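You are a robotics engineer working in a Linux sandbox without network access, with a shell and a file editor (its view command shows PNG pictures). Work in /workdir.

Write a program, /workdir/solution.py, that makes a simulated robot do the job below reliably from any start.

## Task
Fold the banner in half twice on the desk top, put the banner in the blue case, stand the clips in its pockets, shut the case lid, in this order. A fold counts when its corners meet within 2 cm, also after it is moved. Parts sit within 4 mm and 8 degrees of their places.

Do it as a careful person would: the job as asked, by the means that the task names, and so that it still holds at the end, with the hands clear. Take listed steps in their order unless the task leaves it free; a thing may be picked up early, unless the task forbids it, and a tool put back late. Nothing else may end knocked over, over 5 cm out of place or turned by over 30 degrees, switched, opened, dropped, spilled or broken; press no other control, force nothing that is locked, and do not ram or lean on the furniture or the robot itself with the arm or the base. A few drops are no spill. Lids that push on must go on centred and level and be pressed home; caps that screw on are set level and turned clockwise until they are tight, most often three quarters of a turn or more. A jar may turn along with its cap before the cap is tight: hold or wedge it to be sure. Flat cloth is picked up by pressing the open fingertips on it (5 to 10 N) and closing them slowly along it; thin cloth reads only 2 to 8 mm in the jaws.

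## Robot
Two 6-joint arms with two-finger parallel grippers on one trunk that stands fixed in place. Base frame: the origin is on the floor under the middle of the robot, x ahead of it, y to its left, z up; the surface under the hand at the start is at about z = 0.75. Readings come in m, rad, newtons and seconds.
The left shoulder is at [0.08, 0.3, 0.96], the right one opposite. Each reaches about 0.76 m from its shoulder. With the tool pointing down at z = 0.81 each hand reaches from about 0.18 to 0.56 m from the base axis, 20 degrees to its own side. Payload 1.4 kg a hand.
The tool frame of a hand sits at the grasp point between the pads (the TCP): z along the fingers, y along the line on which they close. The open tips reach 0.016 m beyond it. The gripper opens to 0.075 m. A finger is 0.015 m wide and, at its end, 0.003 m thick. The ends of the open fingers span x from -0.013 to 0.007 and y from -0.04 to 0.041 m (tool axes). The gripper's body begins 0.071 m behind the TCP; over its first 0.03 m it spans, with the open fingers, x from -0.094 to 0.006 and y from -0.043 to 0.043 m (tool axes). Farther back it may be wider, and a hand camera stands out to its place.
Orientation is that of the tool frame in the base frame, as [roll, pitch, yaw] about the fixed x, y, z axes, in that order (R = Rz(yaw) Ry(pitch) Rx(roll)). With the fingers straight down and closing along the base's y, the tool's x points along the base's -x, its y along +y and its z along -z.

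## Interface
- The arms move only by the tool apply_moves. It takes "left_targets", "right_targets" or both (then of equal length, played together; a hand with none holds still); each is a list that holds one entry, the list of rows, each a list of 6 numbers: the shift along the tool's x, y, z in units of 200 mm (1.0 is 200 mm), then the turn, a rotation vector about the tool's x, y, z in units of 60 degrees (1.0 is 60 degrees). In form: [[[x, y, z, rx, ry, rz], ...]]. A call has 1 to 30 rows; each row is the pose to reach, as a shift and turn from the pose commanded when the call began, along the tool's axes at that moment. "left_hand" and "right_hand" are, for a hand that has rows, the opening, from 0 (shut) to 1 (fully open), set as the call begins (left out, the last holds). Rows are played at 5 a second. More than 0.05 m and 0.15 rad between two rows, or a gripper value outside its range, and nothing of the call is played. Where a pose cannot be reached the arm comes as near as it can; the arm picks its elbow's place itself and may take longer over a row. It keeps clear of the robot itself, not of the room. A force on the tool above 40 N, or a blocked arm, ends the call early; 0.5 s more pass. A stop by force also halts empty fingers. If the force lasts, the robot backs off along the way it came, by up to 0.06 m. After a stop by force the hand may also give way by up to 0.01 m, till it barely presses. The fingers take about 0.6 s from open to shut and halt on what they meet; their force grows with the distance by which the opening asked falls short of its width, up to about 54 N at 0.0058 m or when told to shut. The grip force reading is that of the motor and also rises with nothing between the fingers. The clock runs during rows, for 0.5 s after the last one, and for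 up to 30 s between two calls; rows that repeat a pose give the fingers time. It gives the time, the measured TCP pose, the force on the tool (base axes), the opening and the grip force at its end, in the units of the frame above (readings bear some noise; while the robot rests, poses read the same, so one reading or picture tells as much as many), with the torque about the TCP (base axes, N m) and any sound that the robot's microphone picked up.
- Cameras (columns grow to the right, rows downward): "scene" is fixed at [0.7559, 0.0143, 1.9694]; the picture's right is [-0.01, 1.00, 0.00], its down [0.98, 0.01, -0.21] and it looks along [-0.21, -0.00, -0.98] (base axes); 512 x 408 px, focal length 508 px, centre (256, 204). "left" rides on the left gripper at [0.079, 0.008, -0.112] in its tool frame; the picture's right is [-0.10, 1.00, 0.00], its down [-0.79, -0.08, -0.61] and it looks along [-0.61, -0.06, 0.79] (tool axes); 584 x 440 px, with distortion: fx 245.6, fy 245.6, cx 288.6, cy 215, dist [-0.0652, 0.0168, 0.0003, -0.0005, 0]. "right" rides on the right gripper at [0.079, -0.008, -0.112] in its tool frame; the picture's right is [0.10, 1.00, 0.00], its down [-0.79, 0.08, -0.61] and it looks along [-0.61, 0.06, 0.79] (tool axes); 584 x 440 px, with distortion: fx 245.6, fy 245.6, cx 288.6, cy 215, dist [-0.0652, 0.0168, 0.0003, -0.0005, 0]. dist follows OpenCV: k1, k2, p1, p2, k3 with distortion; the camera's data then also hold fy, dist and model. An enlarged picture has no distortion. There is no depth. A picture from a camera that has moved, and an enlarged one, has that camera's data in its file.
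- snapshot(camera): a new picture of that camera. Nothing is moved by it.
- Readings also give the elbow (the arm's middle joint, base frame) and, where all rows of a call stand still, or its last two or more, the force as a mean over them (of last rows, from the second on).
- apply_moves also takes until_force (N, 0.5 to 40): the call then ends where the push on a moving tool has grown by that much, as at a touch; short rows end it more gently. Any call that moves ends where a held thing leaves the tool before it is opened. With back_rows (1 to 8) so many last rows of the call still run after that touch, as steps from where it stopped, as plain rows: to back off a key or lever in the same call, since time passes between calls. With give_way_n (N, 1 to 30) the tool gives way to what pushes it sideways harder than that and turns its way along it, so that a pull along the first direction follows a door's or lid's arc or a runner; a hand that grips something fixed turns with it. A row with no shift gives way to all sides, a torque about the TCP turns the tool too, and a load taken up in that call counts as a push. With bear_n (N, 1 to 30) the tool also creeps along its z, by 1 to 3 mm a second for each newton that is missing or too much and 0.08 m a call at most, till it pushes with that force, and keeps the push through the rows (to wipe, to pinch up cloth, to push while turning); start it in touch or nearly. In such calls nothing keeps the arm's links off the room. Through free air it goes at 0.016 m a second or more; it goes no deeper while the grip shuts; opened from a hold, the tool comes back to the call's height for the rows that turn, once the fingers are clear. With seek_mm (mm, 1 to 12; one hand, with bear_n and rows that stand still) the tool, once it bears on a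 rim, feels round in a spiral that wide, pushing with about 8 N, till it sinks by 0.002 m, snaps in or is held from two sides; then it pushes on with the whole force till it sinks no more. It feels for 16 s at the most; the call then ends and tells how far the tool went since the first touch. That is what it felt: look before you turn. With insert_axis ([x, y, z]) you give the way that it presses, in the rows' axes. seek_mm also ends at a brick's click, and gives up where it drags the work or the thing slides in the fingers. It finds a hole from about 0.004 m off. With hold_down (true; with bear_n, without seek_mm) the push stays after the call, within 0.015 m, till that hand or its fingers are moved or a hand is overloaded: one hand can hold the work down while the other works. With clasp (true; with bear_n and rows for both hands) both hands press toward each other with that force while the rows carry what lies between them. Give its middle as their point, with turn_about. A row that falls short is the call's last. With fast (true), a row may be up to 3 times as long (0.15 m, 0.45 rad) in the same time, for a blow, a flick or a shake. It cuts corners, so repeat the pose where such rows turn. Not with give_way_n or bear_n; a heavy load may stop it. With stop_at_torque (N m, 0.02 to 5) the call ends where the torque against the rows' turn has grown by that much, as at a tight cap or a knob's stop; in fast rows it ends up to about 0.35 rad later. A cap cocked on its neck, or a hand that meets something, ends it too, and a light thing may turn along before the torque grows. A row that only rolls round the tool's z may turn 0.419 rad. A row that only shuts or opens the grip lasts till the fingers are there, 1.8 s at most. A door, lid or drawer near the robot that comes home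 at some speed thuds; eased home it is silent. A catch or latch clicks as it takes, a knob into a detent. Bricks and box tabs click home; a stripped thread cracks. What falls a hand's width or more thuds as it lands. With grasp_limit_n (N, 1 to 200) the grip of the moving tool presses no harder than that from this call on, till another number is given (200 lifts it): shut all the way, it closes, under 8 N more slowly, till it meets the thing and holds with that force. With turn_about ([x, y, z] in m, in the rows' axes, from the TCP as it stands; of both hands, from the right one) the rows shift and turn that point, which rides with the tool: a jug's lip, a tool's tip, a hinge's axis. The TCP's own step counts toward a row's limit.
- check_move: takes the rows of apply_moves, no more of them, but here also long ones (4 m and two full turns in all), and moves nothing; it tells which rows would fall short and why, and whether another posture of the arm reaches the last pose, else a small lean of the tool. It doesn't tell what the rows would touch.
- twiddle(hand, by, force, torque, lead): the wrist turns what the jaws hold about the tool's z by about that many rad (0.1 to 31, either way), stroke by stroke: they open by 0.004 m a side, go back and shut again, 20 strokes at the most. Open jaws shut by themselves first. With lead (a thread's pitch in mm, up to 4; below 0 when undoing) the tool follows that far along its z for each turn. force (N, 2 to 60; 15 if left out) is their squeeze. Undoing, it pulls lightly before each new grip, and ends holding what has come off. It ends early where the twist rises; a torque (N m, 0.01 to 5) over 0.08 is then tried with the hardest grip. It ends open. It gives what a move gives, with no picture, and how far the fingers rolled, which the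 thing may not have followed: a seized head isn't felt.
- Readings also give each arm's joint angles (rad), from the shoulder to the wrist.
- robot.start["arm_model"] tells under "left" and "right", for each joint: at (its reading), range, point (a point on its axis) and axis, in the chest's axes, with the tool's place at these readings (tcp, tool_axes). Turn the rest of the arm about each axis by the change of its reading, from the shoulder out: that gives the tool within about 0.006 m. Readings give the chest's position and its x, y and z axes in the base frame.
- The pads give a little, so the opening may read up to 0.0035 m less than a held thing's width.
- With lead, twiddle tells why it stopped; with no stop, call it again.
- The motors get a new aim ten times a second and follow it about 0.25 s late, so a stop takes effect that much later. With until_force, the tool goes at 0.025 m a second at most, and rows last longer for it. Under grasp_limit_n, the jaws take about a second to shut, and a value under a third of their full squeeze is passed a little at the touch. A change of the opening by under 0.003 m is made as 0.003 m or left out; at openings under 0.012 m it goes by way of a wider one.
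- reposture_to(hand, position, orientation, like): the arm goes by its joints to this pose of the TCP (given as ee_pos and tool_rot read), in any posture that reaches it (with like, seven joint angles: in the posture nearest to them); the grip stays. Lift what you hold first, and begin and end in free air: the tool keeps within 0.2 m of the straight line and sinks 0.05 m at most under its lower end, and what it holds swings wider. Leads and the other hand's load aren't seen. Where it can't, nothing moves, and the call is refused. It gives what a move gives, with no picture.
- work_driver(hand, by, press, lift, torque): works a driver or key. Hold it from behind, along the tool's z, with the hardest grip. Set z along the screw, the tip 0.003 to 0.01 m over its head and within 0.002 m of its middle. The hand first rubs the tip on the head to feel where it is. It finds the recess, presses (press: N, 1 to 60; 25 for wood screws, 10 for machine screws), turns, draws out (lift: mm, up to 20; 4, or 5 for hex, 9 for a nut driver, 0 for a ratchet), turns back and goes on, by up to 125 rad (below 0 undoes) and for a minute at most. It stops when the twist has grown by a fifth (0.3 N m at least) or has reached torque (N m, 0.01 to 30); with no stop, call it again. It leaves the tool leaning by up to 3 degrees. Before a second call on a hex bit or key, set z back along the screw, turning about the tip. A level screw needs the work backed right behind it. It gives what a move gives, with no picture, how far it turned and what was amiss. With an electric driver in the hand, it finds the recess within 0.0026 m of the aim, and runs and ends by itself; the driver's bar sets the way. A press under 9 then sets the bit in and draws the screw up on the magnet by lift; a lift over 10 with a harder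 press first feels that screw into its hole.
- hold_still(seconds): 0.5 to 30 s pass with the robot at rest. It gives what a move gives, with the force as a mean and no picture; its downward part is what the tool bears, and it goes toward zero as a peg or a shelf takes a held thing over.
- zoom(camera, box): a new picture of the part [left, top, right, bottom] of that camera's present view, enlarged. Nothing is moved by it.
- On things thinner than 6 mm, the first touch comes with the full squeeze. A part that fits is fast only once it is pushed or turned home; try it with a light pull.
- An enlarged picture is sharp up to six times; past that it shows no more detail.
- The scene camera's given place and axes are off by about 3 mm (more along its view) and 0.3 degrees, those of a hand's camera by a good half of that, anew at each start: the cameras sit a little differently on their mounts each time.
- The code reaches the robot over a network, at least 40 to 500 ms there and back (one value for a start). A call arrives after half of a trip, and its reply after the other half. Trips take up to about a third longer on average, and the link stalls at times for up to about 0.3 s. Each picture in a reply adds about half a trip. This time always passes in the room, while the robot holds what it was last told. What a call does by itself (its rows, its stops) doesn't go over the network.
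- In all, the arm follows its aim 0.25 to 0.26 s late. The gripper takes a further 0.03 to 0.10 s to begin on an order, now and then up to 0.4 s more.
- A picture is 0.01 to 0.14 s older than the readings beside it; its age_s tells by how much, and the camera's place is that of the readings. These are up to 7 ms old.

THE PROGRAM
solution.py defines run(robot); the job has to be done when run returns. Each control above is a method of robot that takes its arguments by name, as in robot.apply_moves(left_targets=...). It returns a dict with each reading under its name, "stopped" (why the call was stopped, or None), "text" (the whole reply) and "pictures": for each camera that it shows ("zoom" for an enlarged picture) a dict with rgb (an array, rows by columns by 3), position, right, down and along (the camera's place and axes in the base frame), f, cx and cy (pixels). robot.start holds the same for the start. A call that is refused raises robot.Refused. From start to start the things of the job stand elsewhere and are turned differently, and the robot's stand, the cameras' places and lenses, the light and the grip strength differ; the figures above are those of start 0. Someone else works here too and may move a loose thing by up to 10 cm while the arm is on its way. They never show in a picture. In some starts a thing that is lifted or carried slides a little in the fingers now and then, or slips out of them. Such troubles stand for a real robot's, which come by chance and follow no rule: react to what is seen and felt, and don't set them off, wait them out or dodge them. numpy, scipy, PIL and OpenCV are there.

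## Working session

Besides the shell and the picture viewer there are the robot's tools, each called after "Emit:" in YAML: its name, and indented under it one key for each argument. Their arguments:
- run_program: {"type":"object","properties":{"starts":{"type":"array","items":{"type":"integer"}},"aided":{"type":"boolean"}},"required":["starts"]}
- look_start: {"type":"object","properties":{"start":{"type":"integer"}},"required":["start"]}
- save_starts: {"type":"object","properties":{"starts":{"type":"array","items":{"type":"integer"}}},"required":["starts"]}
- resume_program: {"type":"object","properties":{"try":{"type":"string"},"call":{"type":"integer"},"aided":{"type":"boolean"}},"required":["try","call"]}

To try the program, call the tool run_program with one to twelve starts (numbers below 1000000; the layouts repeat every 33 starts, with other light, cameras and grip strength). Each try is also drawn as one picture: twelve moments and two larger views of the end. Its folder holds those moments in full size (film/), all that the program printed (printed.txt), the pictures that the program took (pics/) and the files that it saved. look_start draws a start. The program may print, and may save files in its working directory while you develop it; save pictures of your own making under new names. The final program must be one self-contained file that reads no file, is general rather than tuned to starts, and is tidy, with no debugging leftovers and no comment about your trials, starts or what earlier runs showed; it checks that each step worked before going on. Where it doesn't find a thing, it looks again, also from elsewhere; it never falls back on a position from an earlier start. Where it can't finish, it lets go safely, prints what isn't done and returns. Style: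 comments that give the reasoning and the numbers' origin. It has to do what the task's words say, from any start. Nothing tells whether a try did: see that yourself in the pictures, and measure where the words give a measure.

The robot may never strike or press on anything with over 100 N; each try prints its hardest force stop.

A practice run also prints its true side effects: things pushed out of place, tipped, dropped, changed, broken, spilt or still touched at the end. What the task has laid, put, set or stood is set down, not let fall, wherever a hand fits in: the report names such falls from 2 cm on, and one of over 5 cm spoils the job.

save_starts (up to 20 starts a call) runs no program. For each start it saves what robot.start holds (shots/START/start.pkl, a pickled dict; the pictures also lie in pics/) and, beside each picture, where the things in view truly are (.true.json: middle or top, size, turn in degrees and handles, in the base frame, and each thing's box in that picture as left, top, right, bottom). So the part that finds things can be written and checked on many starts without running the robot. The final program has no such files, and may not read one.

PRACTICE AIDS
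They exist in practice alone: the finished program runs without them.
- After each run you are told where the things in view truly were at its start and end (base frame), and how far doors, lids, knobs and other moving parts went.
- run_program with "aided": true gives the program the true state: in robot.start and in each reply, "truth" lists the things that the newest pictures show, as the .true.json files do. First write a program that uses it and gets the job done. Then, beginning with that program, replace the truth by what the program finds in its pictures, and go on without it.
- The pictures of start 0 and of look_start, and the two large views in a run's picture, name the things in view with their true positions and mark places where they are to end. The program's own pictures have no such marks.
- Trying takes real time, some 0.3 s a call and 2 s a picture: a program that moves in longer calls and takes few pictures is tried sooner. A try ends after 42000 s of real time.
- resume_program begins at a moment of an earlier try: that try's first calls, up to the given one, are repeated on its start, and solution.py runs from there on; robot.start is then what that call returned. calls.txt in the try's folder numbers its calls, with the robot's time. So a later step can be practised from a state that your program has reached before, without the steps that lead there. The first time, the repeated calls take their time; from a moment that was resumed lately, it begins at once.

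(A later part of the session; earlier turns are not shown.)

```bash
cd /workdir && cat src/30_bannerview.py; ls runs/050_start7 runs/050_start7/pics | head -80
```

```text
# ---------------------------------------------------------------------------------------------
# Seeing the banner
# ---------------------------------------------------------------------------------------------

LONG, SHORT = 0.42, 0.297  # the banner's sides, measured where it lay flat


class Tip:
    """A pointed place of the banner's outline, with the two edges that leave it."""

    def __init__(self, place, edges, index=0):
        self.place, self.edges, self.index = place, edges, index
        self.inward = unit(edges[0] + edges[1])
        self.angle = float(np.arccos(np.clip(edges[0] @ edges[1], -1, 1)))
        self.lack = 0.0  # by how much the cloth falls short of it

    @classmethod
    def square(cls, place, inward):
        return cls(place, [heading(bearing(inward) + side * np.pi / 4) for side in (-1, 1)])

    @classmethod
    def side(cls, place, inward):
        """A place on a straight edge."""
        tip = cls(place, [-across(inward), across(inward)])
        tip.inward = inward
        return tip


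class BannerView:
    """The banner's outline on the desk and the tips of that outline, from one picture."""

    def __init__(self, camera, low, high, height=0.002):
        self.camera = camera
        self.chart = chart = Chart(low, high, height)
        self.tint = camera.sample(np.where(camera.hidden, 0, purpleness(camera.rgb)), chart.points)
        self.hidden = cv2.dilate(camera.sample(camera.hidden.astype(np.uint8), chart.points, 1), disc(4))
        self.hidden[[0, 1, -2, -1]] = self.hidden[:, [0, 1, -2, -1]] = 1
        ground = cv2.morphologyEx((self.tint > 0.3).astype(np.uint8), cv2.MORPH_OPEN, disc(1))
        # The print is too pale to tell from the floor by itself, but it is never far from the ground colour.
        mask = ground | (cv2.morphologyEx(ground, cv2.MORPH_CLOSE, disc(11)) & (self.tint > 0.06))
        labels, count = ndimage.label(ndimage.binary_fill_holes(cv2.morphologyEx(mask, cv2.MORPH_CLOSE, disc(2))))
        sizes = np.bincount(labels.ravel(), minlength=2)[1:]
        self.mask = labels == 1 + sizes.argmax()
        self.area = sizes.max() * chart.cell**2
        self.found = self.area > 4e-4
        self.tips, self.line = [], np.zeros((0, 2))
        if self.found:
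            self.middle = chart.points[self.mask][:, :2].mean(0)
            self.line = self._even(chart.outline(self.mask))
            self.seen = chart.read(self.hidden, self.line) == 0
            self.tips = self._find_tips()

    @staticmethod
    def _even(line):
        """The outline smoothed and with one point for each millimetre."""
        line = ndimage.gaussian_filter1d(line, 1.5, axis=0, mode="wrap")
        line = np.vstack([line, line[:1]])
        run = np.append(0, np.cumsum(np.linalg.norm(np.diff(line, axis=0), axis=1)))
        steps = np.arange(0, run[-1], 0.001)
        return np.column_stack([np.interp(steps, run, line[:, k]) for k in (0, 1)])

    def _find_tips(self):
        line = self.line
        ahead, behind = np.roll(line, -18, 0) - line, np.roll(line, 18, 0) - line
        opening = (np.arctan2(behind[:, 1], behind[:, 0]) - np.arctan2(ahead[:, 1], ahead[:, 0])) % (2 * np.pi)
        sharpest = (opening == ndimage.minimum_filter1d(opening, 31, mode="wrap")) & (opening < np.radians(140))
        return [self._tip_at(index) for index in np.flatnonzero(sharpest & self.seen)]

    def _tip_at(self, index):
        sides = [self.line[(index + sign * np.arange(5, 26)) % len(self.line)] for sign in (1, -1)]
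        edges = [unit(side[10:].mean(0) - side[:10].mean(0)) for side in sides]
        tip = Tip(self.line[index], edges, index)
        if tip.angle > np.radians(150):
            tip.inward = across(unit(edges[0] - edges[1]))
        return tip

    def tip_toward(self, direction):
        """The place of the outline that sticks out farthest in a direction."""
        index = int(np.argmax(self.line @ direction))
        return min([tip for tip in self.tips if norm(tip.place - self.line[index]) < 0.012] or [self._tip_at(index)],
                   key=lambda tip: tip.angle)

    def straight(self, index, steps):
        """A point of the line that fits the outline these steps on from an index, and its direction."""
        part = self.line[(index + steps) % len(self.line)]
        way = np.linalg.svd(part - part.mean(0), full_matrices=False)[2][0]
        return part.mean(0), way * np.sign(way @ (part[-1] - part[0]))

    def corner_toward(self, direction):
        """The corner farthest in a direction, placed where its two edges would meet even if it is turned in."""
        corner = self.tip_toward(direction)
        for _ in range(2):
            (first, onward), (second, back) = (self.straight(corner.index, sign * np.arange(28, 86)) for sign in (1, -1))
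            if abs(onward @ back) < 0.9:
                place = first + onward * np.linalg.solve(np.column_stack([onward, -back]), second - first)[0]
                gaps = np.linalg.norm(self.line - place, axis=1)
                corner = Tip(place, [onward, back], int(gaps.argmin()))
                corner.lack = max(0.0, -cv2.pointPolygonTest(self.line.astype(np.float32), tuple(map(float, place)), True))
        return corner

    def along_edge(self, corner, sign, distance):
        """The place on the outline that far from a corner, counterclockwise if the sign is 1."""
        order = (corner.index + sign * np.arange(len(self.line))) % len(self.line)
        index = order[np.argmax(np.linalg.norm(self.line[order] - corner.place, axis=1) >= distance)]
        return Tip.side(self.line[index], across(self.straight(index, np.arange(-22, 41) * sign)[1] * sign))

    def printed(self, lane, aheads, lefts):
        """The share of the banner that shows print in this part of a lane."""
        local = lane.local(self.chart.points[..., :2] - lane.origin)
        part = (cv2.erode(self.mask.astype(np.uint8), disc(4)) > 0) & (self.hidden == 0)
        for axis, (low, high) in enumerate((aheads, lefts)):
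            part &= (low < local[..., axis]) & (local[..., axis] < high)
        return (self.tint[part] < 0.3).sum() / (part.sum() + 100)


class Lane:
    """A strip of the desk along which the banner is drawn out; its trailing edge comes to rest at the origin."""

    def __init__(self, origin, slant, cost=0.0):
        self.origin, self.slant, self.cost = np.array(origin), slant, cost
        self.ahead, self.left = heading(slant), across(heading(slant))

    @classmethod
    def behind(cls, tips):
        """The lane that starts at an end of the banner, given as its left and right tip."""
        return cls((tips[0].place + tips[1].place) / 2, bearing(tips[0].place - tips[1].place) - np.pi / 2)

    def point(self, ahead, left=0.0):
        return self.origin + ahead * self.ahead + left * self.left

    def local(self, way):
        return np.stack([way @ self.ahead, way @ self.left], -1)

    def sides(self, ahead, width):
        """The places that far ahead on the left and the right edge of a cloth in the lane."""
        return [Tip.side(self.point(ahead, side * width / 2), -side * self.left) for side in (1, -1)]

    def ends(self, depth, left=0.0):
        """The places on the far and the near edge of a cloth in the lane."""
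        return [Tip.side(self.point(depth, left), -self.ahead), Tip.side(self.point(0, left), self.ahead)]


class Sheet(Lane):
    """The banner as a lane of about the given slant that starts between its two near corners."""

    def __init__(self, view, slant):
        way = Lane([0, 0], slant)
        self.view, self.near = view, [view.corner_toward(0.8 * side * way.left - way.ahead) for side in (1, -1)]
        lane = Lane.behind(self.near)
        super().__init__(lane.origin, lane.slant)
        self.width = norm(self.near[0].place - self.near[1].place)
        local = self.local(view.line - self.origin)
        self.extent = np.ptp(local, axis=0)
        # The depth in each of five strips, which a layer that sticks out adds to.
        strips = [local[abs(local[:, 1] - share * self.width) < 0.06 * self.width, 0] for share in (0.4, 0.2, 0, -0.2, -0.4)]
        self.depths = np.array([np.ptp(strip) if len(strip) else 0.0 for strip in strips])
        self.depth = float(np.median(self.depths))
        log('sheet', mm(self.origin), round(self.slant, 2), 'w', mm(self.width), 'd', mm(self.depths), 'ext', mm(self.extent), 'corners', [(mm(c.lack), round(np.degrees(c.angle))) for c in self.near], 'A', round(view.area, 3))

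    def is_neat(self, width, depth, most_apart):
        """Whether its outline is that of a fold of this size whose corners lie no farther apart than so.

        A layer that sticks out sideways adds as much to the width, a longer one half as much to the depth.
        A crease that stands up takes some off the depth, and blur takes a millimetre or two off the width.
        """
        apart = np.hypot(max(self.extent[1] - width + 0.001, 0), 2 * max(self.depths.max() - depth - 0.001, 0))
        return (apart < most_apart and max(corner.lack for corner in self.near) < 0.003 + most_apart / 2
                and self.width > width - 0.012 and self.depths.min() > depth - 0.018)

    def on_sides(self, distance):
        """The places on the left and the right edge that far from the near corners."""
        return [self.view.along_edge(corner, sign, distance) for corner, sign in zip(self.near, (-1, 1))]

    def far_corners(self):
        return [self.view.corner_toward(0.8 * side * self.left + self.ahead) for side in (1, -1)]

    def midline(self):
        """The lane right across its middle, and the depth there. Both are taken just beside it, where no ridge stands."""
        local = self.local(self.view.line - self.origin)
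        near, far = np.percentile(local[abs(abs(local[:, 1]) - 0.035) < 0.015, 0], [25, 75])
        return Lane(self.point(near), self.slant), far - near
runs/050_start7:
calls.txt
ck_flat_385.pkl
ck_fold1_413.pkl
ck_fold1_466.pkl
film
film.png
log.txt
pics
printed.txt
shot01.jpg
shot02.jpg
shot03.jpg
solution.py
view01.jpg
view02.jpg
view03.jpg
view04.jpg
view05.jpg
view06.jpg
view07.jpg
view08.jpg

runs/050_start7/pics:
210_zoom.json
210_zoom.png
213_zoom.json
213_zoom.png
214_zoom.json
214_zoom.png
225_left.json
225_left.png
226_right.json
226_right.png
228_left.json
228_left.png
229_right.json
229_right.png
236_scene.json
236_scene.png
238_scene.json
238_scene.png
243_zoom.json
243_zoom.png
244_zoom.json
244_zoom.png
254_left.json
254_left.png
256_left.json
256_left.png
260_left.json
260_left.png
265_zoom.json
265_zoom.png
266_zoom.json
266_zoom.png
267_zoom.json
267_zoom.png
272_right.json
272_right.png
281_right.json
281_right.png
285_right.json
285_right.png
288_zoom.json
288_zoom.png
292_zoom.json
292_zoom.png
293_zoom.json
293_zoom.png
299_zoom.json
299_zoom.png
300_zoom.json
300_zoom.png
301_zoom.json
301_zoom.png
302_zoom.json
302_zoom.png
312_left.json
312_left.png
```

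```bash
cd /workdir && cat src/55_spread.py
```

```text
# ---------------------------------------------------------------------------------------------
# Spreading the banner out
# ---------------------------------------------------------------------------------------------

DIAGONAL = np.hypot(LONG, SHORT)
GRIP_INSET = 0.02  # a pinched corner is held about this far in
DROPS = {LONG: SHORT - GRIP_INSET, DIAGONAL: LONG * SHORT / DIAGONAL}
APEX_ASIDE = (LONG**2 - SHORT**2) / (2 * DIAGONAL)  # of the free corners from the diagonal's middle
PLEAT_HEIGHT = 0.017  # of the cloth that stands between the fingers
HEM = 0.042  # a pleat this far behind a corner leaves the corner itself free
PATIENCE = 1800  # seconds after which the banner is given up; spreading and folding it once take about 400
BEAM_X, BEAM_HEIGHT = 0.163, 0.125  # the front of the beam that carries the arms, and how far over the desk a hand clears it


def length_held(span):
    """Which of the banner's lengths is taken to lie between hands that have it taut this far apart."""
    return DIAGONAL if span > LONG - 0.01 else LONG


class Spreader(ClothHands):
    """Opens the heap out: by a corner, then by the diagonal, then by a long side.

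    Each time the banner is hung and laid down again, the part that hung lowest trails behind, smooth and easy to take.
    """

    def __init__(self, arms, eyes):
        super().__init__(arms, eyes)
        self.tried = []

    def take_any(self, view):
        """Pinch the tip that is most like a corner. Returns the hand that holds it, or None."""
        def unlikeness(tip):
            return tip.angle - 5 * norm(tip.place - view.middle)

        tips = sorted(view.tips, key=unlikeness)[:4] + [view.tip_toward([-1, side]) for side in (-1, 0, 1)]
        choices = [choice for tip, hand in product(tips, HANDS) for choice in self.pinch_choices(hand, tip, ON_HEAP)[:1]]
        # A tip that has been tried in vain gives way to another.
        pinch = min(choices, default=None, key=lambda choice: unlikeness(choice.tip) + 0.3 * choice.cost + 0.3 * (choice.hand == "right")
                    + sum(norm(choice.tip.place - place) < 0.03 for place in self.tried))
        if pinch is None:
            raise Trouble("the banner is out of reach")
        self.tried.append(pinch.tip.place)
        return pinch.hand if self.pinch(pinch) else None

    def take_upper(self, view):
        """Pinch the folded banner from above, till the fingers have its upper layer alone. Returns the hand, or None.

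        Taken at a tip, it would be held by all layers and stay folded however it hangs.
        """
        room = ndimage.distance_transform_edt(view.mask)
        places, tried = view.chart.points[room > 0.7 * room.max()][::10, :2], [view.middle]
        for thickest in (TWO_LAYERS, TWO_LAYERS, FULL_GAP):
            tried.append(max(places, key=lambda place: min(norm(place - other) for other in tried)))
            # The first fold's crease lies on the far side; a finger that slid away from it would draw the lower layer along.
            tip = Tip.side(tried[-1] - [ON_TIP / 2, 0], heading(0))
            pinch = min((choice for hand in HANDS for choice in self.pinch_choices(hand, tip, ON_TIP)[:1]),
                        key=lambda choice: choice.cost + 0.3 * (choice.hand == "right"), default=None)
            if pinch and self.pinch(pinch) and self.arms.gap(pinch.hand) < thickest:
                return pinch.hand
            self.let_go()
        return None

    def take_trailing(self, hand, expected, most_unlike):
        """Pinch the corner that trails about there, while the other hand keeps its hold. Returns whether that worked."""
        other = self.arms.aim[OTHER[hand]]

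        def unlikeness(tip):
            return 10 * norm(tip.place - expected.place) + abs(wrap(bearing(tip.inward) - bearing(expected.inward))) + max(tip.angle - 1.7, 0)

        def tip_in(view):
            dbg_view(view, self)
            tips = view.tips + [view.tip_toward(-expected.inward)] if view.found else []
            return min((tip for tip in tips if view.seen[tip.index] and unlikeness(tip) < most_unlike), key=unlikeness, default=None)

        self.park([hand])
        tip = tip_in(self.eyes.banner())
        if tip is None:
            # The arm that holds may hide it from the scene camera.
            above = at(np.maximum(expected.place - [0.03, 0], [0.29, -1]), 0.2)
            hovers = [upright(hand, above, outward(hand, above) + twist) for twist in (0, 0.4, -0.4, 0.8, -0.8)]
            hover = max(hovers, key=lambda pose: round(min(between_arms({hand: pose, OTHER[hand]: other}), 2 * ARM_ROOM), 2))
            if not self.travel({hand: hover}, {hand: FULL_GAP}, 0.12, wait=2):
                tip = tip_in(self.eyes.banner_near(hand, expected.place, LAYER, 0.22))
        if tip is None:
            return False
        log('trailing', hand[0], 'exp', mm(expected.place), 'off', mm(tip.place - expected.place), 'from holder', mm(norm(tip.place - other[0][:2])), round(unlikeness(tip), 1))
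        choices = [choice for choice in self.pinch_choices(hand, tip, ON_TIP)[:40] if all(
            between_arms({hand: choice.pose(rise), OTHER[hand]: other}) > ARM_ROOM for rise in (0, 0.1))]
        return bool(choices) and self.pinch(choices[0])

    def take_tail(self, holder):
        """Hung by any point, the banner's lowest point is a corner: lay that down sideways for the other hand to take."""
        arms, way = self.arms, np.array([0.0, SIDE[holder]])
        # Clear of the case, and where one hand can hold it high and the other reach it.
        beside = self.case.place[1]
        y = max(beside + 0.19, -0.13) if holder == "left" else np.clip(beside + 0.4, 0.03, 0.22)
        place = np.array([max(self.edge + 0.12, 0.36), y])

        def station(point, height, lean=0.0):
            # Leaning the way it goes, the hand leaves room over the tail.
            axes = turn(np.append(across(way), 0) * lean) @ tool(outward(holder, point))
            return fingertips_at(holder, at(point, height), axes)

        midway = (fingertips(arms.aim[holder])[:2] + place + 0.1 * way) / 2
        if arms.go(holder, station(midway, 0.3), station(place, 0.53), speed=0.3, wait=2):
            return False
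        if not self.shake({holder: np.append(SWING * way, -0.03)}):
            return False
        dbg_hung(self, 'single', holder)
        path = [station(place + along * way, height, lean) for along, height, lean in ((0.1, 0.42, 0), (0.26, 0.28, 0.3), (0.38, 0.2, 0.6))]
        if arms.go(holder, *path, speed=0.3) or not self.holds(holder):
            return False
        return self.take_trailing(OTHER[holder], Tip.square(place + 0.04 * way, way), 3.2)

    @property
    def overhang(self):
        """How far before the desk's edge the banner is let down."""
        return min((self.edge - BEAM_X) * 0.6, 0.05)

    def hanging_lane(self):
        """Where the banner can hang and be shaken clear of the case and of the robot."""
        return Lane([max(self.edge + 0.07, 0.31), max(self.case.place[1] + 0.39, 0.0)], 0.0)

    def stretch(self, grasp):
        """Lift the banner with both hands and draw it taut. Returns the grasp as it is then, or None."""
        lane, height = self.hanging_lane(), grasp.drop + 0.06
        if not self.hang(grasp, lane, -HANG_BACK, height):
            return None
        # The arms are soft: where the hands no longer follow, the cloth is taut.
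        while grasp.span < DIAGONAL and grasp.span - self.span() < 0.022:
            grasp = grasp.spanning(grasp.span + 0.025)
            if not self.carry([grasp.poses(lane, -HANG_BACK, height)], 0.1):
                return None
        log('taut', mm(self.span() - 0.008)); dbg_hung(self, 'taut')
        return grasp.spanning(self.span() - 0.008)

    def stretch_corners(self, span):
        """The same for hands that hold a corner each and start this far apart."""
        aim = self.arms.aim
        slant = self.hands_lane().slant
        # Hands that point nearly along their arms take least room; a twisted grip does no harm at this stage.
        yaws = {hand: outward(hand, point) + wrap(yaw_of(axes) - outward(hand, point)) for hand, (point, axes) in aim.items()}
        axes = {hand: tool(np.clip(yaws[hand] - slant + 0.4 * SIDE[hand], -0.7, 0.7) - 0.4 * SIDE[hand]) for hand in HANDS}
        grasp = self.stretch(Grasp(axes, {hand: SIDE[hand] * span / 2 for hand in HANDS}, DROPS[LONG]))
        return grasp and Grasp(axes, grasp.lefts, DROPS[length_held(grasp.span)])

    def leave_to(self, holder):
        """The other hand lets go of the hanging banner."""
        self.arms.grip({OTHER[holder]: 0.05})
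        self.park([OTHER[holder]])

    def take_diagonal(self, holder):
        """Each hand in turn takes the lowest corner, till the two hold opposite ones. Returns the grasp, or None."""
        # Good holds on the diagonal measured 0.46 to 0.49 m; in the end a worse one will do.
        for least in (0.45, 0.44, 0.41, 0.0):
            grasp = self.take_tail(holder) and self.stretch_corners(0.33)
            if not grasp or grasp.span > least:
                return grasp
            holder = OTHER[holder]
            self.leave_to(holder)

    @lru_cache(None)
    def ease_when_flat(self, x, y, ahead):
        """What it costs to take the banner this far behind its near edge, which is laid to (x, y) or comes to lie a little beyond."""
        lanes = Lane([x, y], 0.0), Lane([x + 0.02, y + 0.01], 0.07)
        return np.mean([pinching_cost(self.best_pair([lane.sides(ahead, LONG)], ON_FLAT, PLEAT)) for lane in lanes])

    def plan_lay(self, grasp, next_pinches):
        """The best lane in which to lay the banner down, away from the robot, to be pinched next at these depths."""
        widths = (LONG, LONG) if length_held(grasp.span) == LONG else (0, grasp.span)
        lane, cost = self.best_lane(grasp, self.lanes(widths, grasp.drop, [0.0], (0.035, 0.06, 0.085)), lambda lane: [(lane, grasp.drop, 0.012)],
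                                    lambda lane: sum(self.ease_when_flat(*lane.origin, ahead) for ahead in next_pinches))
        log('lane', mm(lane.origin), round(lane.slant, 2), 'cost', round(cost, 1))
        return lane

    def lay(self, grasp, next_pinches):
        """Shake the banner and lay it down. Returns the lane, or None.

        Its lower edge goes down between the robot and the desk and is drawn up over the desk's edge,
        which opens corners that are bent under.
        """
        lane, drop = self.plan_lay(grasp, next_pinches), grasp.drop
        aloft = Lane([self.hanging_lane().origin[0], lane.origin[1]], 0.0)
        if not (self.carry([grasp.poses(aloft, -HANG_BACK, drop + 0.07)]) and self.shake_out(aloft)):
            return None
        dbg_hung(self, 'shaken')
        brink = self.edge - lane.origin[0]
        gap = brink - self.overhang
        stations = [(gap, drop - 0.08), (brink + 0.05, drop - 0.11), (0.6 * drop, 0.07), (drop - 0.035, 0.03), (drop, 0.012)]
        laid = (self.carry([grasp.poses(lane, gap, drop + 0.04)], 0.12, wait=5)
                and self.carry([grasp.poses(lane, *station) for station in stations], [0.12, 0.12, 0.15, 0.12, 0.08]))
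        return lane if laid else None

    def upper_corner(self, lane):
        """For the banner laid down by its diagonal: the hand on whose side the upper layer's free corner lies, and about where.

        Only one face is printed, with a stripe along each short side, so just one of the two layers shows a stripe:
        the upper one if the middle, where they overlap, shows print too.
        """
        view = self.eyes.banner()
        if view.found:
            lane = Lane(lane.point(lane.local(view.line - lane.origin)[:, 0].min()), lane.slant)
        striped = max(HANDS, key=lambda hand: view.printed(lane, (0, 0.1), sorted([0.02 * SIDE[hand], 0.25 * SIDE[hand]])))
        # The middle's share of print measured over 0.16 on the front and under 0.02 on the back.
        hand = striped if view.printed(lane, (0.13, 0.3), (-0.08, 0.08)) > 0.07 else OTHER[striped]
        dbg_view(view, self); log('upper', hand, 'striped', striped, round(view.printed(lane, (0.13, 0.3), (-0.08, 0.08)), 2))
        return hand, Tip.square(lane.point(0.015, SIDE[hand] * APEX_ASIDE), lane.ahead)

    def open_out(self, holder):
        """Lift what a hand has pinched and lay it down by a long side. A hand that took the lower layer's corner would twist it."""
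        grasp = holder and self.take_diagonal(holder)
        for _ in range(3):
            by_side = grasp and length_held(grasp.span) == LONG
            lane = grasp and self.lay(grasp, [HEM] if by_side else [])
            if not lane:
                break
            if by_side:
                self.release(dict.fromkeys(HANDS, 0.6 * lane.ahead), 0.05)
                break
            taker, corner = self.upper_corner(lane)
            self.release({taker: 0.6 * lane.ahead}, 0.05)
            grasp = self.take_trailing(taker, corner, 2.4) and self.stretch_corners(0.27)
            if grasp and grasp.span < SHORT + 0.01:
                self.leave_to(OTHER[taker])
                grasp = self.take_diagonal(OTHER[taker])
        self.let_go()

    def turn_over(self, pinches):
        """Lay the banner down anew by the pleats behind its near corners, so that its far edge trails and is drawn flat.

        A pinched corner stays creased; these are only turned up in a hem, which falls open when it next hangs.
        """
        grasp = self.stretch(Grasp.of(pinches, SHORT - HEM - PLEAT_HEIGHT))
        lane = grasp and self.lay(grasp, [HEM, SHORT / 2])
        if lane:
            self.release(dict.fromkeys(HANDS, lane.ahead), 0.04)
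        self.let_go()
        return bool(lane)

    def measure(self, slant=0.0):
        """The banner as a sheet, from a picture that it fills."""
        line = self.look().line
        low, high = line.min(0) - 0.03, line.max(0) + 0.03
        return Sheet(BannerView(self.eyes.desk(low, high), low, high), slant)

    @staticmethod
    def is_open(sheet):
        """Whether the banner lies in one layer but for its edges, with a long side toward the robot."""
        return (sheet.view.area > 0.55 * LONG * SHORT and -0.06 < sheet.width - LONG < 0.02
                and all(55 < np.degrees(corner.angle) < 130 for corner in sheet.near))

    @staticmethod
    def is_smooth(sheet, most_lack):
        """Whether its near edge has its whole length and two whole corners."""
        return sheet.width > LONG - 0.012 and all(corner.lack < most_lack and 80 < np.degrees(corner.angle) < 103 for corner in sheet.near)

    def unfold(self):
        """If the banner lies as a strip, take its upper layer by two pleats and turn it over. Returns whether that was done."""
        strip = self.measure()
        is_strip = abs(strip.width - LONG) < 0.07 and np.abs(strip.depths - SHORT / 2).max() < 0.04
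        # The fingers keep off the sides, where the lower layer may stick out.
        tips = [Tip.side(tip.place + 0.01 * tip.inward, tip.inward) for tip in strip.on_sides(HEM)] if is_strip else []
        pinches = tips and self.best_pair([tips], ON_FLAT, PLEAT)
        log('UNFOLD', bool(pinches))
        if not pinches:
            return False
        for p in pinches:
            # The far finger stays where it is: it would draw the lower layer along by the crease.
            p.sweep = 0.65 * ON_FLAT * strip.ahead
        self.pleat(pinches)
        holders = [hand for hand in HANDS if PINCHED < self.arms.gap(hand) < TWO_LAYERS]
        if len(holders) == 2:
            return self.turn_over(pinches)
        if holders:
            self.leave_to(holders[0])
            self.open_out(holders[0])
        self.let_go()
        return False

    def spread(self, make_room, folded):
        """Returns the sheet once both long edges in turn have lain smooth toward the robot.

        A corner that is turned in on top outlasts all turns, but the first fold draws it over the desk's edge.
        So after three turns a smooth near edge will do.
        """
        turns, smooth, self.tried = 0, folded and self.unfold(), []
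        while self.arms.state["time"] < PATIENCE:
            make_room()
            sheet = self.measure(); dbg_sheet(self, sheet)
            # Blur takes up to 5 mm off a whole corner; one that is turned in lacks 11 mm or more.
            was_smooth, smooth = smooth, self.is_open(sheet) and self.is_smooth(sheet, 0.007 + 0.001 * turns)
            # A deeper hem would reach the middle, where the fingers pinch next.
            if smooth and (was_smooth or turns > 2) and sheet.depths.min() > SHORT - HEM - 0.02:
                return sheet
            pinches = turns < 6 and self.is_open(sheet) and self.best_pair([sheet.on_sides(HEM)], ON_FLAT, PLEAT)
            log('ROUND', 'turn' if pinches else 'diagonal', smooth if pinches else folded)
            if pinches:
                turned = self.pleat(pinches) and self.turn_over(pinches)
                turns, smooth, folded = turns + 1, smooth and turned, False
                self.let_go()
            else:
                self.open_out((self.take_upper if folded else self.take_any)(self.look()))
                # Should it not lie open now, the other way of taking it up is tried.
                turns, smooth, folded = 0, False, not folded
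        raise Trouble("the banner would not lie or fold neatly")
```

```bash
cd /workdir && cat dev/dbg.py | cut -c1-240; cat dev/hp.py dev/f1.py | cut -c1-200
```

```text
_job=run
import time as _time, pickle as _pickle
_T0=_time.time()
_A=[None]
def log(*x):
    t=_A[0].state['time'] if _A[0] else 0
    with open('log.txt','a') as f: print(f"[{t}|{_time.time()-_T0:.0f}]",*x,file=f)
def thing(r,name): return [t for t in r.get('truth',[]) if t['name']==name]
def show(a,tag,hands=HANDS):
    _A[0]=a
    for h in hands:
        p,R=a.pose(h)
        log(tag,h[0],p.round(3),'err',np.round((p-a.aim[h][0])*1000).astype(int),np.round(np.degrees(turn_between(a.aim[h][1],R))).astype(int),'F',a.state[h+'_force'],'gap',a.gap(h),(a.state['stopped'] or '')[:90])
def mm(v): return str(np.round(np.asarray(v)*1000).astype(int).tolist()).replace(' ','')
def corners(r):
    t=thing(r,'banner')
    return np.array(t[0]['own_corners']) if t else None
def ban(r,tag=''):
    t=thing(r,'banner')
    if t:
        C=np.array(t[0]['own_corners'])
        log('  ban',tag,mm(C-[0,0,.75]),t[0].get('lies_open'),mm(t[0]['top_z']-.75),mm([norm(C[i]-C[(i+1)%4]) for i in range(4)])); return C
def hung(s,tag,hand='left'):
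    s.eyes.robot.snapshot(camera='scene'); C=corners(s.eyes.robot.last)
    if C is not None and tag in('single','taut'): log('  ',tag,[mm(np.linalg.norm(C-fingertips(s.arms.pose(h)),axis=1)/10) for h in ([hand] if tag=='single' else HANDS)])
    elif C is not None: log('  ',tag,mm((C-s.arms.pose(hand)[0])/10),mm([norm(C[i]-C[(i+1)%4]) for i in range(4)]))
def proj0(c,p):
    d=np.array(p)-c['position']; z=d@c['along']
    return np.array([c['cx']+c['f']*(d@c['right'])/z,c['cy']+c['f']*(d@c['down'])/z])
def zoom_at(robot,c,p,half):
    u=proj0(c,p); r=half*c['f']/((np.array(p)-c['position'])@c['along'])
    box=[max(0,int(u[0]-r)),max(0,int(u[1]-r)),min(512,int(u[0]+r)),min(408,int(u[1]+r))]
    return robot.zoom(camera='scene',box=box)
def lean(hand,p,yaw=None,tmin=0.0,room=0.2):
    o=outward(hand,p)
    for t in np.arange(tmin,1.5,0.05):
        R=tool(o if yaw is None else yaw,t,o)
        if joint_room(hand,np.array(p),R)>room: return np.array(p),R
    log('unreachable',hand,p); return np.array(p),tool(o if yaw is None else yaw,0.6,o)
import re as _re
CAP=[400]
class TimeUp(BaseException): pass
class Spy:
    "keeps the truth of the last picture"
    def __init__(s,r): s.r=r; s.start=r.start; s.last=r.start; s.Refused=r.Refused; s.n=0; s.t=0; s.ex=''
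    def __getattr__(s,k):
        f=getattr(s.r,k)
        def g(*a,**kw):
            out=f(*a,**kw); s.n+=1
            s.t=out.get('time',getattr(s,'t',0))
            if out.get('pictures'): s.last=out
            for t in out.get('truth') or []:
                if t['name']=='blue case':
                    c=np.array([*t['centre'][:2],t['yaw']*.002]); o=vars(s).setdefault('c0',c)
                    if norm(c-o)>.004: s.c0=c; log('CASE MOVED',mm(c[:2]-o[:2]),round((c[2]-o[2])/.002))
            if out.get('stopped'): log('STOP',out['stopped'].split(';')[0].replace('stopped in ','').replace('the force on the tool passed its limit at','FORCE')[:70],*([] if 'left the tool' in out['stopped'] else [(out[h+'_ee_pos'],out[h+'
            if k not in('snapshot','zoom'):
                ex=[l for l in out.get('text','').splitlines() if l.strip() and not _re.match(r'(time|left_|right_|chest|stopped)',l) and 'stopped in row' not in l and 'joints allow' not in l and 'stops so far' not in l]
                if ex and ' '.join(ex)!=getattr(s,'ex',''): s.ex=' '.join(ex); log('TEXT',s.n,s.ex[:330])
            if s.t>CAP[0]: raise TimeUp()
            return out
        return g
def run(robot):
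    import traceback
    try: main(Spy(robot))
    except TimeUp: log('TIME UP')
    except Exception: log(traceback.format_exc()[-900:])
_N=[0]
def save_view(v,label=''):
    im=np.ascontiguousarray(v.camera.sample(v.camera.rgb,v.chart.points)[...,::-1])
    px=lambda p:tuple(int(round(x)) for x in ((p-v.chart.low)/v.chart.cell)[::-1])
    if v.found:
        for p in v.line[::3]: cv2.circle(im,px(p),0,(0,255,0),-1)
        for t in v.tips:
            col=(0,255,255)
            for e in t.edges: cv2.line(im,px(t.place),px(t.place+e*0.02),col,1)
            cv2.putText(im,f'{np.degrees(t.angle):.0f}',px(t.place-0.016*t.inward),0,0.6,col,2)
    cv2.putText(im,label+f' A={v.area:.3f}',(3,im.shape[0]-8),0,0.7,(255,255,255),2)
    _N[0]+=1; cv2.imwrite(f'view{_N[0]:02d}.jpg',im)
CK={}
def checkpoint(tag,a,e,extra=None):
    A={k:v for k,v in vars(a).items() if k!='robot'}; A['state']={k:v for k,v in a.state.items() if k not in('pictures','truth')}
    E={k:v for k,v in vars(e).items() if k not in('robot','arms','overview','case','first_case')}
    ov=dict(vars(e.overview)); ov['rgb']=e.overview.rgb.shape
    _pickle.dump(dict(n=a.robot.n,A=A,E=E,ov=ov,case=vars(e.case),first=vars(e.first_case),extra=extra,t=a.robot.t),open(f'ck_{tag}.pkl','wb'))
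    log('checkpoint',tag,a.robot.n)
def restore(robot):
    import base64
    cks=[_pickle.loads(base64.b64decode(v)) for v in CK.values()]
    c=min(cks,key=lambda c:abs(c['t']-robot.start['time'])); log('restored',c['n'],c['t'],robot.start['time'])
    def mk(cls,d): o=cls.__new__(cls); vars(o).update(d); return o
    a=mk(Arms,{'shift':{h:np.zeros(3) for h in HANDS},'clicks':0,'adrift':set(),**c['A']}); a.robot=robot; e=mk(Eyes,c['E']); e.robot,e.arms=robot,a
    e.overview=mk(Camera,c['ov']); e.overview.rgb=np.zeros(c['ov']['rgb'],np.uint8); e.case=mk(Case,c['case']); e.first_case=mk(Case,c['first'])
    robot.n=c['n']; _A[0]=a; robot.extra=c['extra']
    return a,e
def begin(robot):
    if CK and robot.start.get('time',1)>0: return restore(robot)
    a=Arms(robot); _A[0]=a; e=Eyes(robot,a)
    a.follow({k:[(a.aim[k][0]+[0,0,0.04],a.aim[k][1]),PARKED[k]] for k in HANDS},speed=0.4)
    Crew(a,e).locate_case(); calibrate(e); checkpoint('cal',a,e)
    return a,e
def start_no():
    import os,re
    return os.getcwd()
def which(robot):
    "layout number from the truth"
    b=thing(robot.start,'banner')[0]['own_corners'][0]
    return min(LAYOUTS,key=lambda k:norm(np.array(LAYOUTS[k])-b))
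def tclips(robot): log('  true',[(t['centre'],t['yaw'],t['tilt']) for t in robot.last.get('truth',[]) if 'clip' in t['name'] or t['name']=='blue case'])
LAYOUTS={0: [0.41, 0.13, 0.774], 1: [0.371, 0.095, 0.752], 2: [0.264, 0.204, 0.766], 3: [0.355, 0.111, 0.76], 4: [0.384, 0.037, 0.776], 5: [0.43, -0.028, 0.779], 6: [0.461, 0.215, 0.751], 7: [0.455, 0.172, 0.764], 8: [0.339, 0.218, 0.768], 
def dbg_view(v,s): save_view(v); ban(s.eyes.robot.last)
def dbg_hung(s,*a): hung(s,*a)
_V={}
def dbg_near(v,hand): _V[hand]=v
def dbg_corner(ex,c,hand):
    v=_V[hand]
    log('  corner',hand[0],'exp',mm(ex.place),'got',c and (mm(c.place-ex.place),mm(c.missing)))
    im=np.ascontiguousarray(v.camera.sample(v.camera.rgb,v.chart.points)[...,::-1])
    px=lambda p:tuple(int(round(x)) for x in ((p-v.chart.low)/v.chart.cell)[::-1])
    if v.found:
        for p in v.line[v.seen][::3]: cv2.circle(im,px(p),0,(0,255,0),-1)
    cv2.circle(im,px(ex.place),2,(255,255,0),-1)
    if c: cv2.circle(im,px(c.place),2,(0,0,255),-1)
    _N[0]+=1; cv2.imwrite(f'corner{_N[0]:02d}.jpg',im)
def dbg_pinch(s,ps,tag):
    a=s.arms
    for p in ps:
        q,R=a.pose(p.hand); t=fingertips((q,R))-fingertips(p.pose(0))
        p.note=(getattr(p,'note','') if tag!='press' else '')+f" {tag} {1000*t[:2]@p.closing:.0f},{1000*t[:2]@across(p.closing):.0f},{1000*t[2]:.0f}"
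        if tag=='up': log('pinch',p.hand[0],mm(p.tip.place),f'ang {np.degrees(p.tip.angle):.0f} yaw {np.degrees(p.yaw):.0f} tilt {p.tilt:.1f} askew {np.degrees(np.arccos(min(1,p.closing@p.tip.inward))):.0f}',p.note,'gap',a.gap(p.hand))
        if tag=='up': s.eyes.robot.snapshot(camera=p.hand)
def inlane(C,lane): return mm([[*lane.local(c[:2]-lane.origin),c[2]-.75] for c in C])
def dbg_release(s,tag,lane,places):
    a=s.arms
    if tag in('down','open','pinched'):
        for h in HANDS:
            if stride(a.aim[h],PARKED[h])>.01: s.eyes.robot.snapshot(camera=h)
    C=corners(s.eyes.robot.last)
    if tag=='down': log('  tips',[(inlane([fingertips(a.pose(h))],lane),places and mm(lane.local(fingertips(a.pose(h))[:2]-places[h])),round(np.degrees(yaw_of(a.pose(h)[1])-lane.slant)),round(float(np.arccos(-a.pose(h)[1][2,2])),2)) for h i
    if C is not None: log('  ',tag,inlane(C,lane))
def truth_now(s):
    s.eyes.robot.snapshot(camera='scene'); return corners(s.eyes.robot.last)
def dbg_halves(s,tag,lane):
    C=truth_now(s)
    if C is None: return
    m=(fingertips(s.arms.pose('left'))+fingertips(s.arms.pose('right')))/2
    log('  ',tag,mm([[*lane.local((c-m)[:2]),(c-m)[2]] for c in C]),'span',mm(s.span()))
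def dbg_single(s,hand,lane):
    C=truth_now(s); s.eyes.robot.snapshot(camera=hand)
    if C is None: return
    m=fingertips(s.arms.pose(hand)); log('   hung1',mm([[*lane.local((c-m)[:2]),(c-m)[2]] for c in C]),'gap',s.arms.gap(hand))
def dbg_fold(s,n,lane):
    C=corners(s.eyes.robot.last)
    if C is None: return True
    if n==1:
        i=np.argsort(C[:,:2]@lane.left); e=[]
        for k in (i[2:],i[:2]):
            k=k[np.argsort(C[k,2])]; e.append(C[k[1]]-C[k[0]])
        worst=max(map(norm,e)); log('FOLD1 true',mm(worst),'top-bottom l,r',[mm([*lane.local(x[:2]),x[2]]) for x in e],inlane(C,lane))
    else:
        worst=max(norm(p-q) for p in C for q in C); log('FOLD%d true'%n,mm(worst),inlane(C,lane))
    checkpoint(f'fold{n}',s.arms,s.eyes,(lane.origin,lane.slant))
    s.worst=worst
    if n<3:
        save_view(lane.view,f"{s.arms.state['time']:.0f} F{n} {1000*worst:.0f}")
        for k in ([0,1] if n==1 else [int(lane.near[1].place[0]<lane.near[0].place[0])]): shot2(s.eyes,lane.near[k],f'{s.arms.state["time"]:.0f} F{n} {1000*worst:.0f}')
    return worst<(.06 if n==1 else .09)
def dbg_pocket(s,pocket):
    T=s.eyes.robot.last.get('truth',[]); c=[t for t in T if t['name']=='blue case']
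    cl=[t for t in T if 'clip' in t['name']]
    if cl:
        q=s.arms.pose('right')[0]; t=min(cl,key=lambda t:norm(np.array(t['centre'])-q))
        o=np.array(c[0]['centre'][:2]) if c else s.case.place
        log('    true',mm(np.array(t['centre'])-[o[0]+POCKET_X,o[1]+pocket,.769]),t['yaw'],t['tilt'],c and (c[0]['centre'][:2],c[0]['yaw']),'F',s.arms.state['right_force'])
def dbg_steps(s,pocket,steps):
    if not getattr(s,'stepwise',False): yield steps; return
    for part in (steps[:2],steps[2:3],steps[3:4],steps[4:]):
        yield part
        if part[-1] is not steps[-1]: s.eyes.robot.snapshot(camera='right'); dbg_pocket(s,pocket)
def dbg_lid(s,tag,shift):
    s.eyes.robot.snapshot(camera='right'); a=s.arms
    log('lid',tag,'shift',mm(shift),'err',mm(a.pose('right')[0]-a.aim['right'][0]),'gap',a.gap('right'),a.state['right_force'],[(t['name'],t.get('now'),t.get('centre')) for t in s.eyes.robot.last.get('truth',[]) if t['name'] in('case lid','
def dbg_seated(s,pocket):
    cam=s.eyes.from_hand('right'); case=s.eyes.case_from('right',cam); dbg_pocket(s,pocket)
    if case: seated_in(cam,*case,pocket)
_K=[0]
def shot(e,hand,p,r,tag):
    "zoomed picture round p with the true corners drawn in"
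    robot=e.robot
    if hand=='scene':
        cam=e.scene(box_corners(np.array(p)-[r,r,0],np.array(p)+[r,r,0.01]))
    else:
        a=e.arms; c0=e.from_hand(hand); u=np.clip(c0.pixels(np.array(p)),r,[584-r,440-r])
        cam=Camera(robot.zoom(camera=hand,box=[int(u[0]-r),int(u[1]-r),int(u[0]+r),int(u[1]+r)])['pictures']['zoom'])
        (ra,rx),(pt,ax)=a.reading(hand),a.pose(hand)
        cam=cam.moved(np.append(pt-ra,turn_between(rx,ax)),ra); cam=cam.moved((e.mount_error[hand].reshape(2,3)@ax.T).ravel(),pt)
    im=np.clip(cam.rgb[...,::-1]*1.4,0,255).astype(np.uint8).copy(); C=ban(robot.last,tag)
    for c in ([] if C is None else C):
        u,v=(tuple(int(x) for x in np.clip(cam.pixels(q),-999,1999)) for q in (c,at(c,0))); cv2.circle(im,u,3,(0,0,255),-1); cv2.line(im,u,v,(0,255,0),1)
    cv2.putText(im,tag,(3,22),0,.7,(0,255,255),2); _K[0]+=1; cv2.imwrite(f'shot{_K[0]:02d}.jpg',im); return C
def shot2(e,t,tag):
    global log
    keep,log=log,lambda *x:None
    try: shot(e,'scene',at(t.place+0.025*t.inward,0),0.06,tag)
    finally: log=keep
def dbg_view(v,s): save_view(v,f"{s.arms.state['time']:.0f}")
def dbg_sheet(s,sheet):
    C=corners(s.eyes.robot.last)
    if C is None or sheet.view.area<.06: return
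    i=np.argsort(C[:,:2]@sheet.ahead); out=[]
    for k in (i[:2],i[2:]):
        for j in k[np.argsort(-C[k,:2]@sheet.left)]: out.append(f'{j}:'+mm([*sheet.local(C[j,:2]-sheet.origin),C[j,2]-.75]))
    log('  TRUE',' '.join(out))
def dbg_enough(s,sheet,turns): return turns>=getattr(s,'enough',9) and s.is_open(sheet)
def dbg_keel(s,tag,strip):
    o=strip.point(0.1); cam=s.eyes.scene(box_corners(at(o,0)-[.17,.25,0],at(o,0)+[.17,.25,.01])); C=corners(s.eyes.robot.last)
    _K[0]+=1; im=np.clip(cam.rgb[...,::-1]*1.3,0,255).astype(np.uint8).copy(); cv2.putText(im,tag,(3,22),0,.7,(0,255,255),2); cv2.imwrite(f'shot{_K[0]:02d}.jpg',im)
    if C is not None: log('  keel',tag,inlane(C,strip),[s.arms.gap(h) for h in HANDS])
def dbg_hover(s,hand):
    s.eyes.robot.snapshot(camera=hand)

def dbg_fold(s,n,lane,*size):
    if not lane: log('FOLD%d not laid'%n); return
    C=corners(s.eyes.robot.last); worst=-.001; neat=size and lane.is_neat(*size)
    if C is not None and n==1:
        i=np.argsort(C[:,:2]@lane.left); e=[]
        for k in (i[2:],i[:2]):
            k=k[np.argsort(C[k,2])]; e.append(C[k[1]]-C[k[0]])
        worst=max(map(norm,e)); log('FOLD1 true',mm(worst),neat,'top-bottom l,r',[mm([*lane.local(x[:2]),x[2]]) for x in e],inlane(C,lane))
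    elif C is not None:
        worst=max(norm(p-q) for p in C for q in C); log('FOLD%d true'%n,mm(worst),neat,inlane(C,lane))
    checkpoint(f'fold{n}_{s.arms.robot.n}',s.arms,s.eyes,(lane.origin,lane.slant))
    if n<3: save_view(lane.view,f"{s.arms.state['time']:.0f} F{n} {1000*worst:.0f}")

def dbg_print(p): return [round(float(p.view.printed(p,(a,a+.04),(-.06,.06))),2) for a in (0,.04,.08,.12,.16)]
_ai=Arms.__init__
def _ai2(s,r): _A[0]=None; _ai(s,r); _A[0]=s
Arms.__init__=_ai2
_f1=Folder.fold_once
def _f2(s,k): checkpoint(f'flat_{s.arms.robot.n}',s.arms,s.eyes); return _f1(s,k)
Folder.fold_once=_f2
_sc=ClipHands.stand_clips
def _sc2(s): checkpoint('stowed',s.arms,s.eyes); _sc(s); checkpoint('clips',s.arms,s.eyes)
ClipHands.stand_clips=_sc2


def dbg_slide(s,ps):
    for p in ps:
        if p.scoop and len(ps)==1 and p.tip.angle>3:
            t=fingertips(s.arms.pose(p.hand))-fingertips(p.pose(0)); p.note+=f" {1000*(t[:2]@p.closing+s.arms.gap(p.hand)/2-p.opening/2):.0f}"
def dbg_spread(s,tag,lane):
    C=corners(s.eyes.robot.last)
    if C is not None: log('  ',tag,mm(max(norm(p-q) for p in C for q in C)),inlane(C,lane))

_tr=Folder.take_ridge
def _tr2(s,k):
    r=_tr(s,k); dbg_keel(s,k.hand,k.ridge); return r
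Folder.take_ridge=_tr2

def dbg_stowed(s):
    c=s.case; shot(s.eyes,'scene',c.point([-.03,.085,.006]),.05,'stowed')

def dbg_light(s,hands):
    a=s.arms
    if not all(s.holds(h,PINCHED) for h in hands): return ''
    a.grip(dict.fromkeys(hands,0.0),grasp_limit_n=4,wait=2,despite=(LOST,)); g=[a.gap(h) for h in hands]
    a.grip(dict.fromkeys(hands,0.0),grasp_limit_n=30,despite=(LOST,)); return f'light {g} again {[a.gap(h) for h in hands]}'
LIGHT=[False]
def dbg_nip(s,ps,tag):
    a=s.arms
    for p in ps:
        t=a.pose(p.hand)[0]-a.aim[p.hand][0]
        p.note=getattr(p,'note','')+f" {tag} {1000*t[:2]@p.closing:.0f},{1000*t[:2]@across(p.closing):.0f},{1000*t[2]:.0f}"
        if tag=='risen' and (LIGHT[0] or len(ps)==1): s.eyes.robot.snapshot(camera=p.hand)
        if tag!='risen':
            log('pleat',p.hand[0],mm(p.tip.place),f'yaw {np.degrees(p.yaw):.0f} tilt {p.tilt:.1f}',p.note,'gap',a.gap(p.hand)); p.note=''
            if LIGHT[0] or len(ps)==1: s.eyes.robot.snapshot(camera=p.hand)
    if tag=='nipped' and LIGHT[0]: log('  ',dbg_light(s,[p.hand for p in ps]))
def _lit(f):
    def g(s,*k):
        LIGHT[0]=True
        try: return f(s,*k)
        finally: LIGHT[0]=False
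    return g
Folder.fold_once=_lit(Folder.fold_once); Spreader.unfold=_lit(Spreader.unfold)
# hp.py RUN cols W  start:cam:from:to ...   hand pictures by sim time, turned upright and cropped
import sys,glob,cv2,numpy as np,re,os
R,cols,W=sys.argv[1],int(sys.argv[2]),int(sys.argv[3]); ims=[]
crop=[int(x) for x in os.environ.get('CROP','150,130,430,400').split(',')]
for spec in sys.argv[4:]:
    s,cam,a,b=spec.split(':'); d=f'/workdir/runs/{R}_start{s}'
    calls=[l.split() for l in open(d+'/calls.txt') if l[0].isdigit()]
    shots=[float(c[1]) for c in calls if c[3] in('snapshot','zoom')]
    fs=sorted([f for f in glob.glob(d+'/pics/*.png') if not os.path.basename(f).startswith('000')],key=lambda f:int(os.path.basename(f).split('_')[0]))
    assert len(fs)==len(shots),(len(fs),len(shots))
    for f,t in zip(fs,shots):
        if float(a)<=t<=float(b) and any(c in os.path.basename(f) for c in cam.split(',')):
            i=cv2.imread(f)
            if 'left' in f or 'right' in f: i=i[crop[1]:crop[3],crop[0]:crop[2]][::-1,::-1]
            i=np.clip(i*1.35,0,255).astype(np.uint8); k=W/i.shape[1]; i=cv2.resize(i,None,fx=k,fy=k,interpolation=cv2.INTER_CUBIC)
            o=np.zeros((W*9//10,W,3),np.uint8); o[:min(len(o),len(i))]=i[:len(o),:W]
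            cv2.putText(o,f'{s} {t:.0f} {os.path.basename(f).split("_")[1][0]}',(3,16),0,.55,(0,255,255),2); ims.append(o)
ims+=[ims[0]*0]*(-len(ims)%cols)
cv2.imwrite('/workdir/v/a.png',np.vstack([np.hstack(ims[k:k+cols]) for k in range(0,len(ims),cols)])); print(len(ims))
# f1.py RUN start:time ... the zoomed scene picture taken at that time, with rectified crop
import sys,glob,os,cv2,numpy as np
R=sys.argv[1]; cols=int(sys.argv[2]); W=int(sys.argv[3]); ims=[]
for spec in sys.argv[4:]:
    s,t=spec.split(':'); d=f'/workdir/runs/{R}_start{s}'
    calls=[l.split() for l in open(d+'/calls.txt') if l[0].isdigit()]
    shots=[float(c[1]) for c in calls if c[3] in('snapshot','zoom')]
    fs=sorted([f for f in glob.glob(d+'/pics/*.png') if not os.path.basename(f).startswith('000')],key=lambda f:int(os.path.basename(f).split('_')[0]))
    c=[(abs(u-float(t)),-k,f) for k,(f,u) in enumerate(zip(fs,shots)) if 'zoom' in f]
    near=[x for x in c if x[0]<min(c)[0]+2.5]
    import json
    f=max(near,key=lambda x:json.load(open(x[2][:-4]+'.json'))['f'])[2]
    i=np.clip(cv2.imread(f)*1.3,0,255).astype(np.uint8); k=W/max(i.shape[:2]); i=cv2.resize(i,None,fx=k,fy=k,interpolation=cv2.INTER_AREA)
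    o=np.zeros((W*8//10,W,3),np.uint8); o[:min(len(o),len(i)),:i.shape[1]]=i[:len(o),:W]; cv2.putText(o,spec,(3,16),0,.55,(0,255,255),2); ims.append(o)
ims+=[ims[0]*0]*(-len(ims)%cols)
cv2.imwrite('/workdir/v/a.png',np.vstack([np.hstack(ims[k:k+cols]) for k in range(0,len(ims),cols)]))
```

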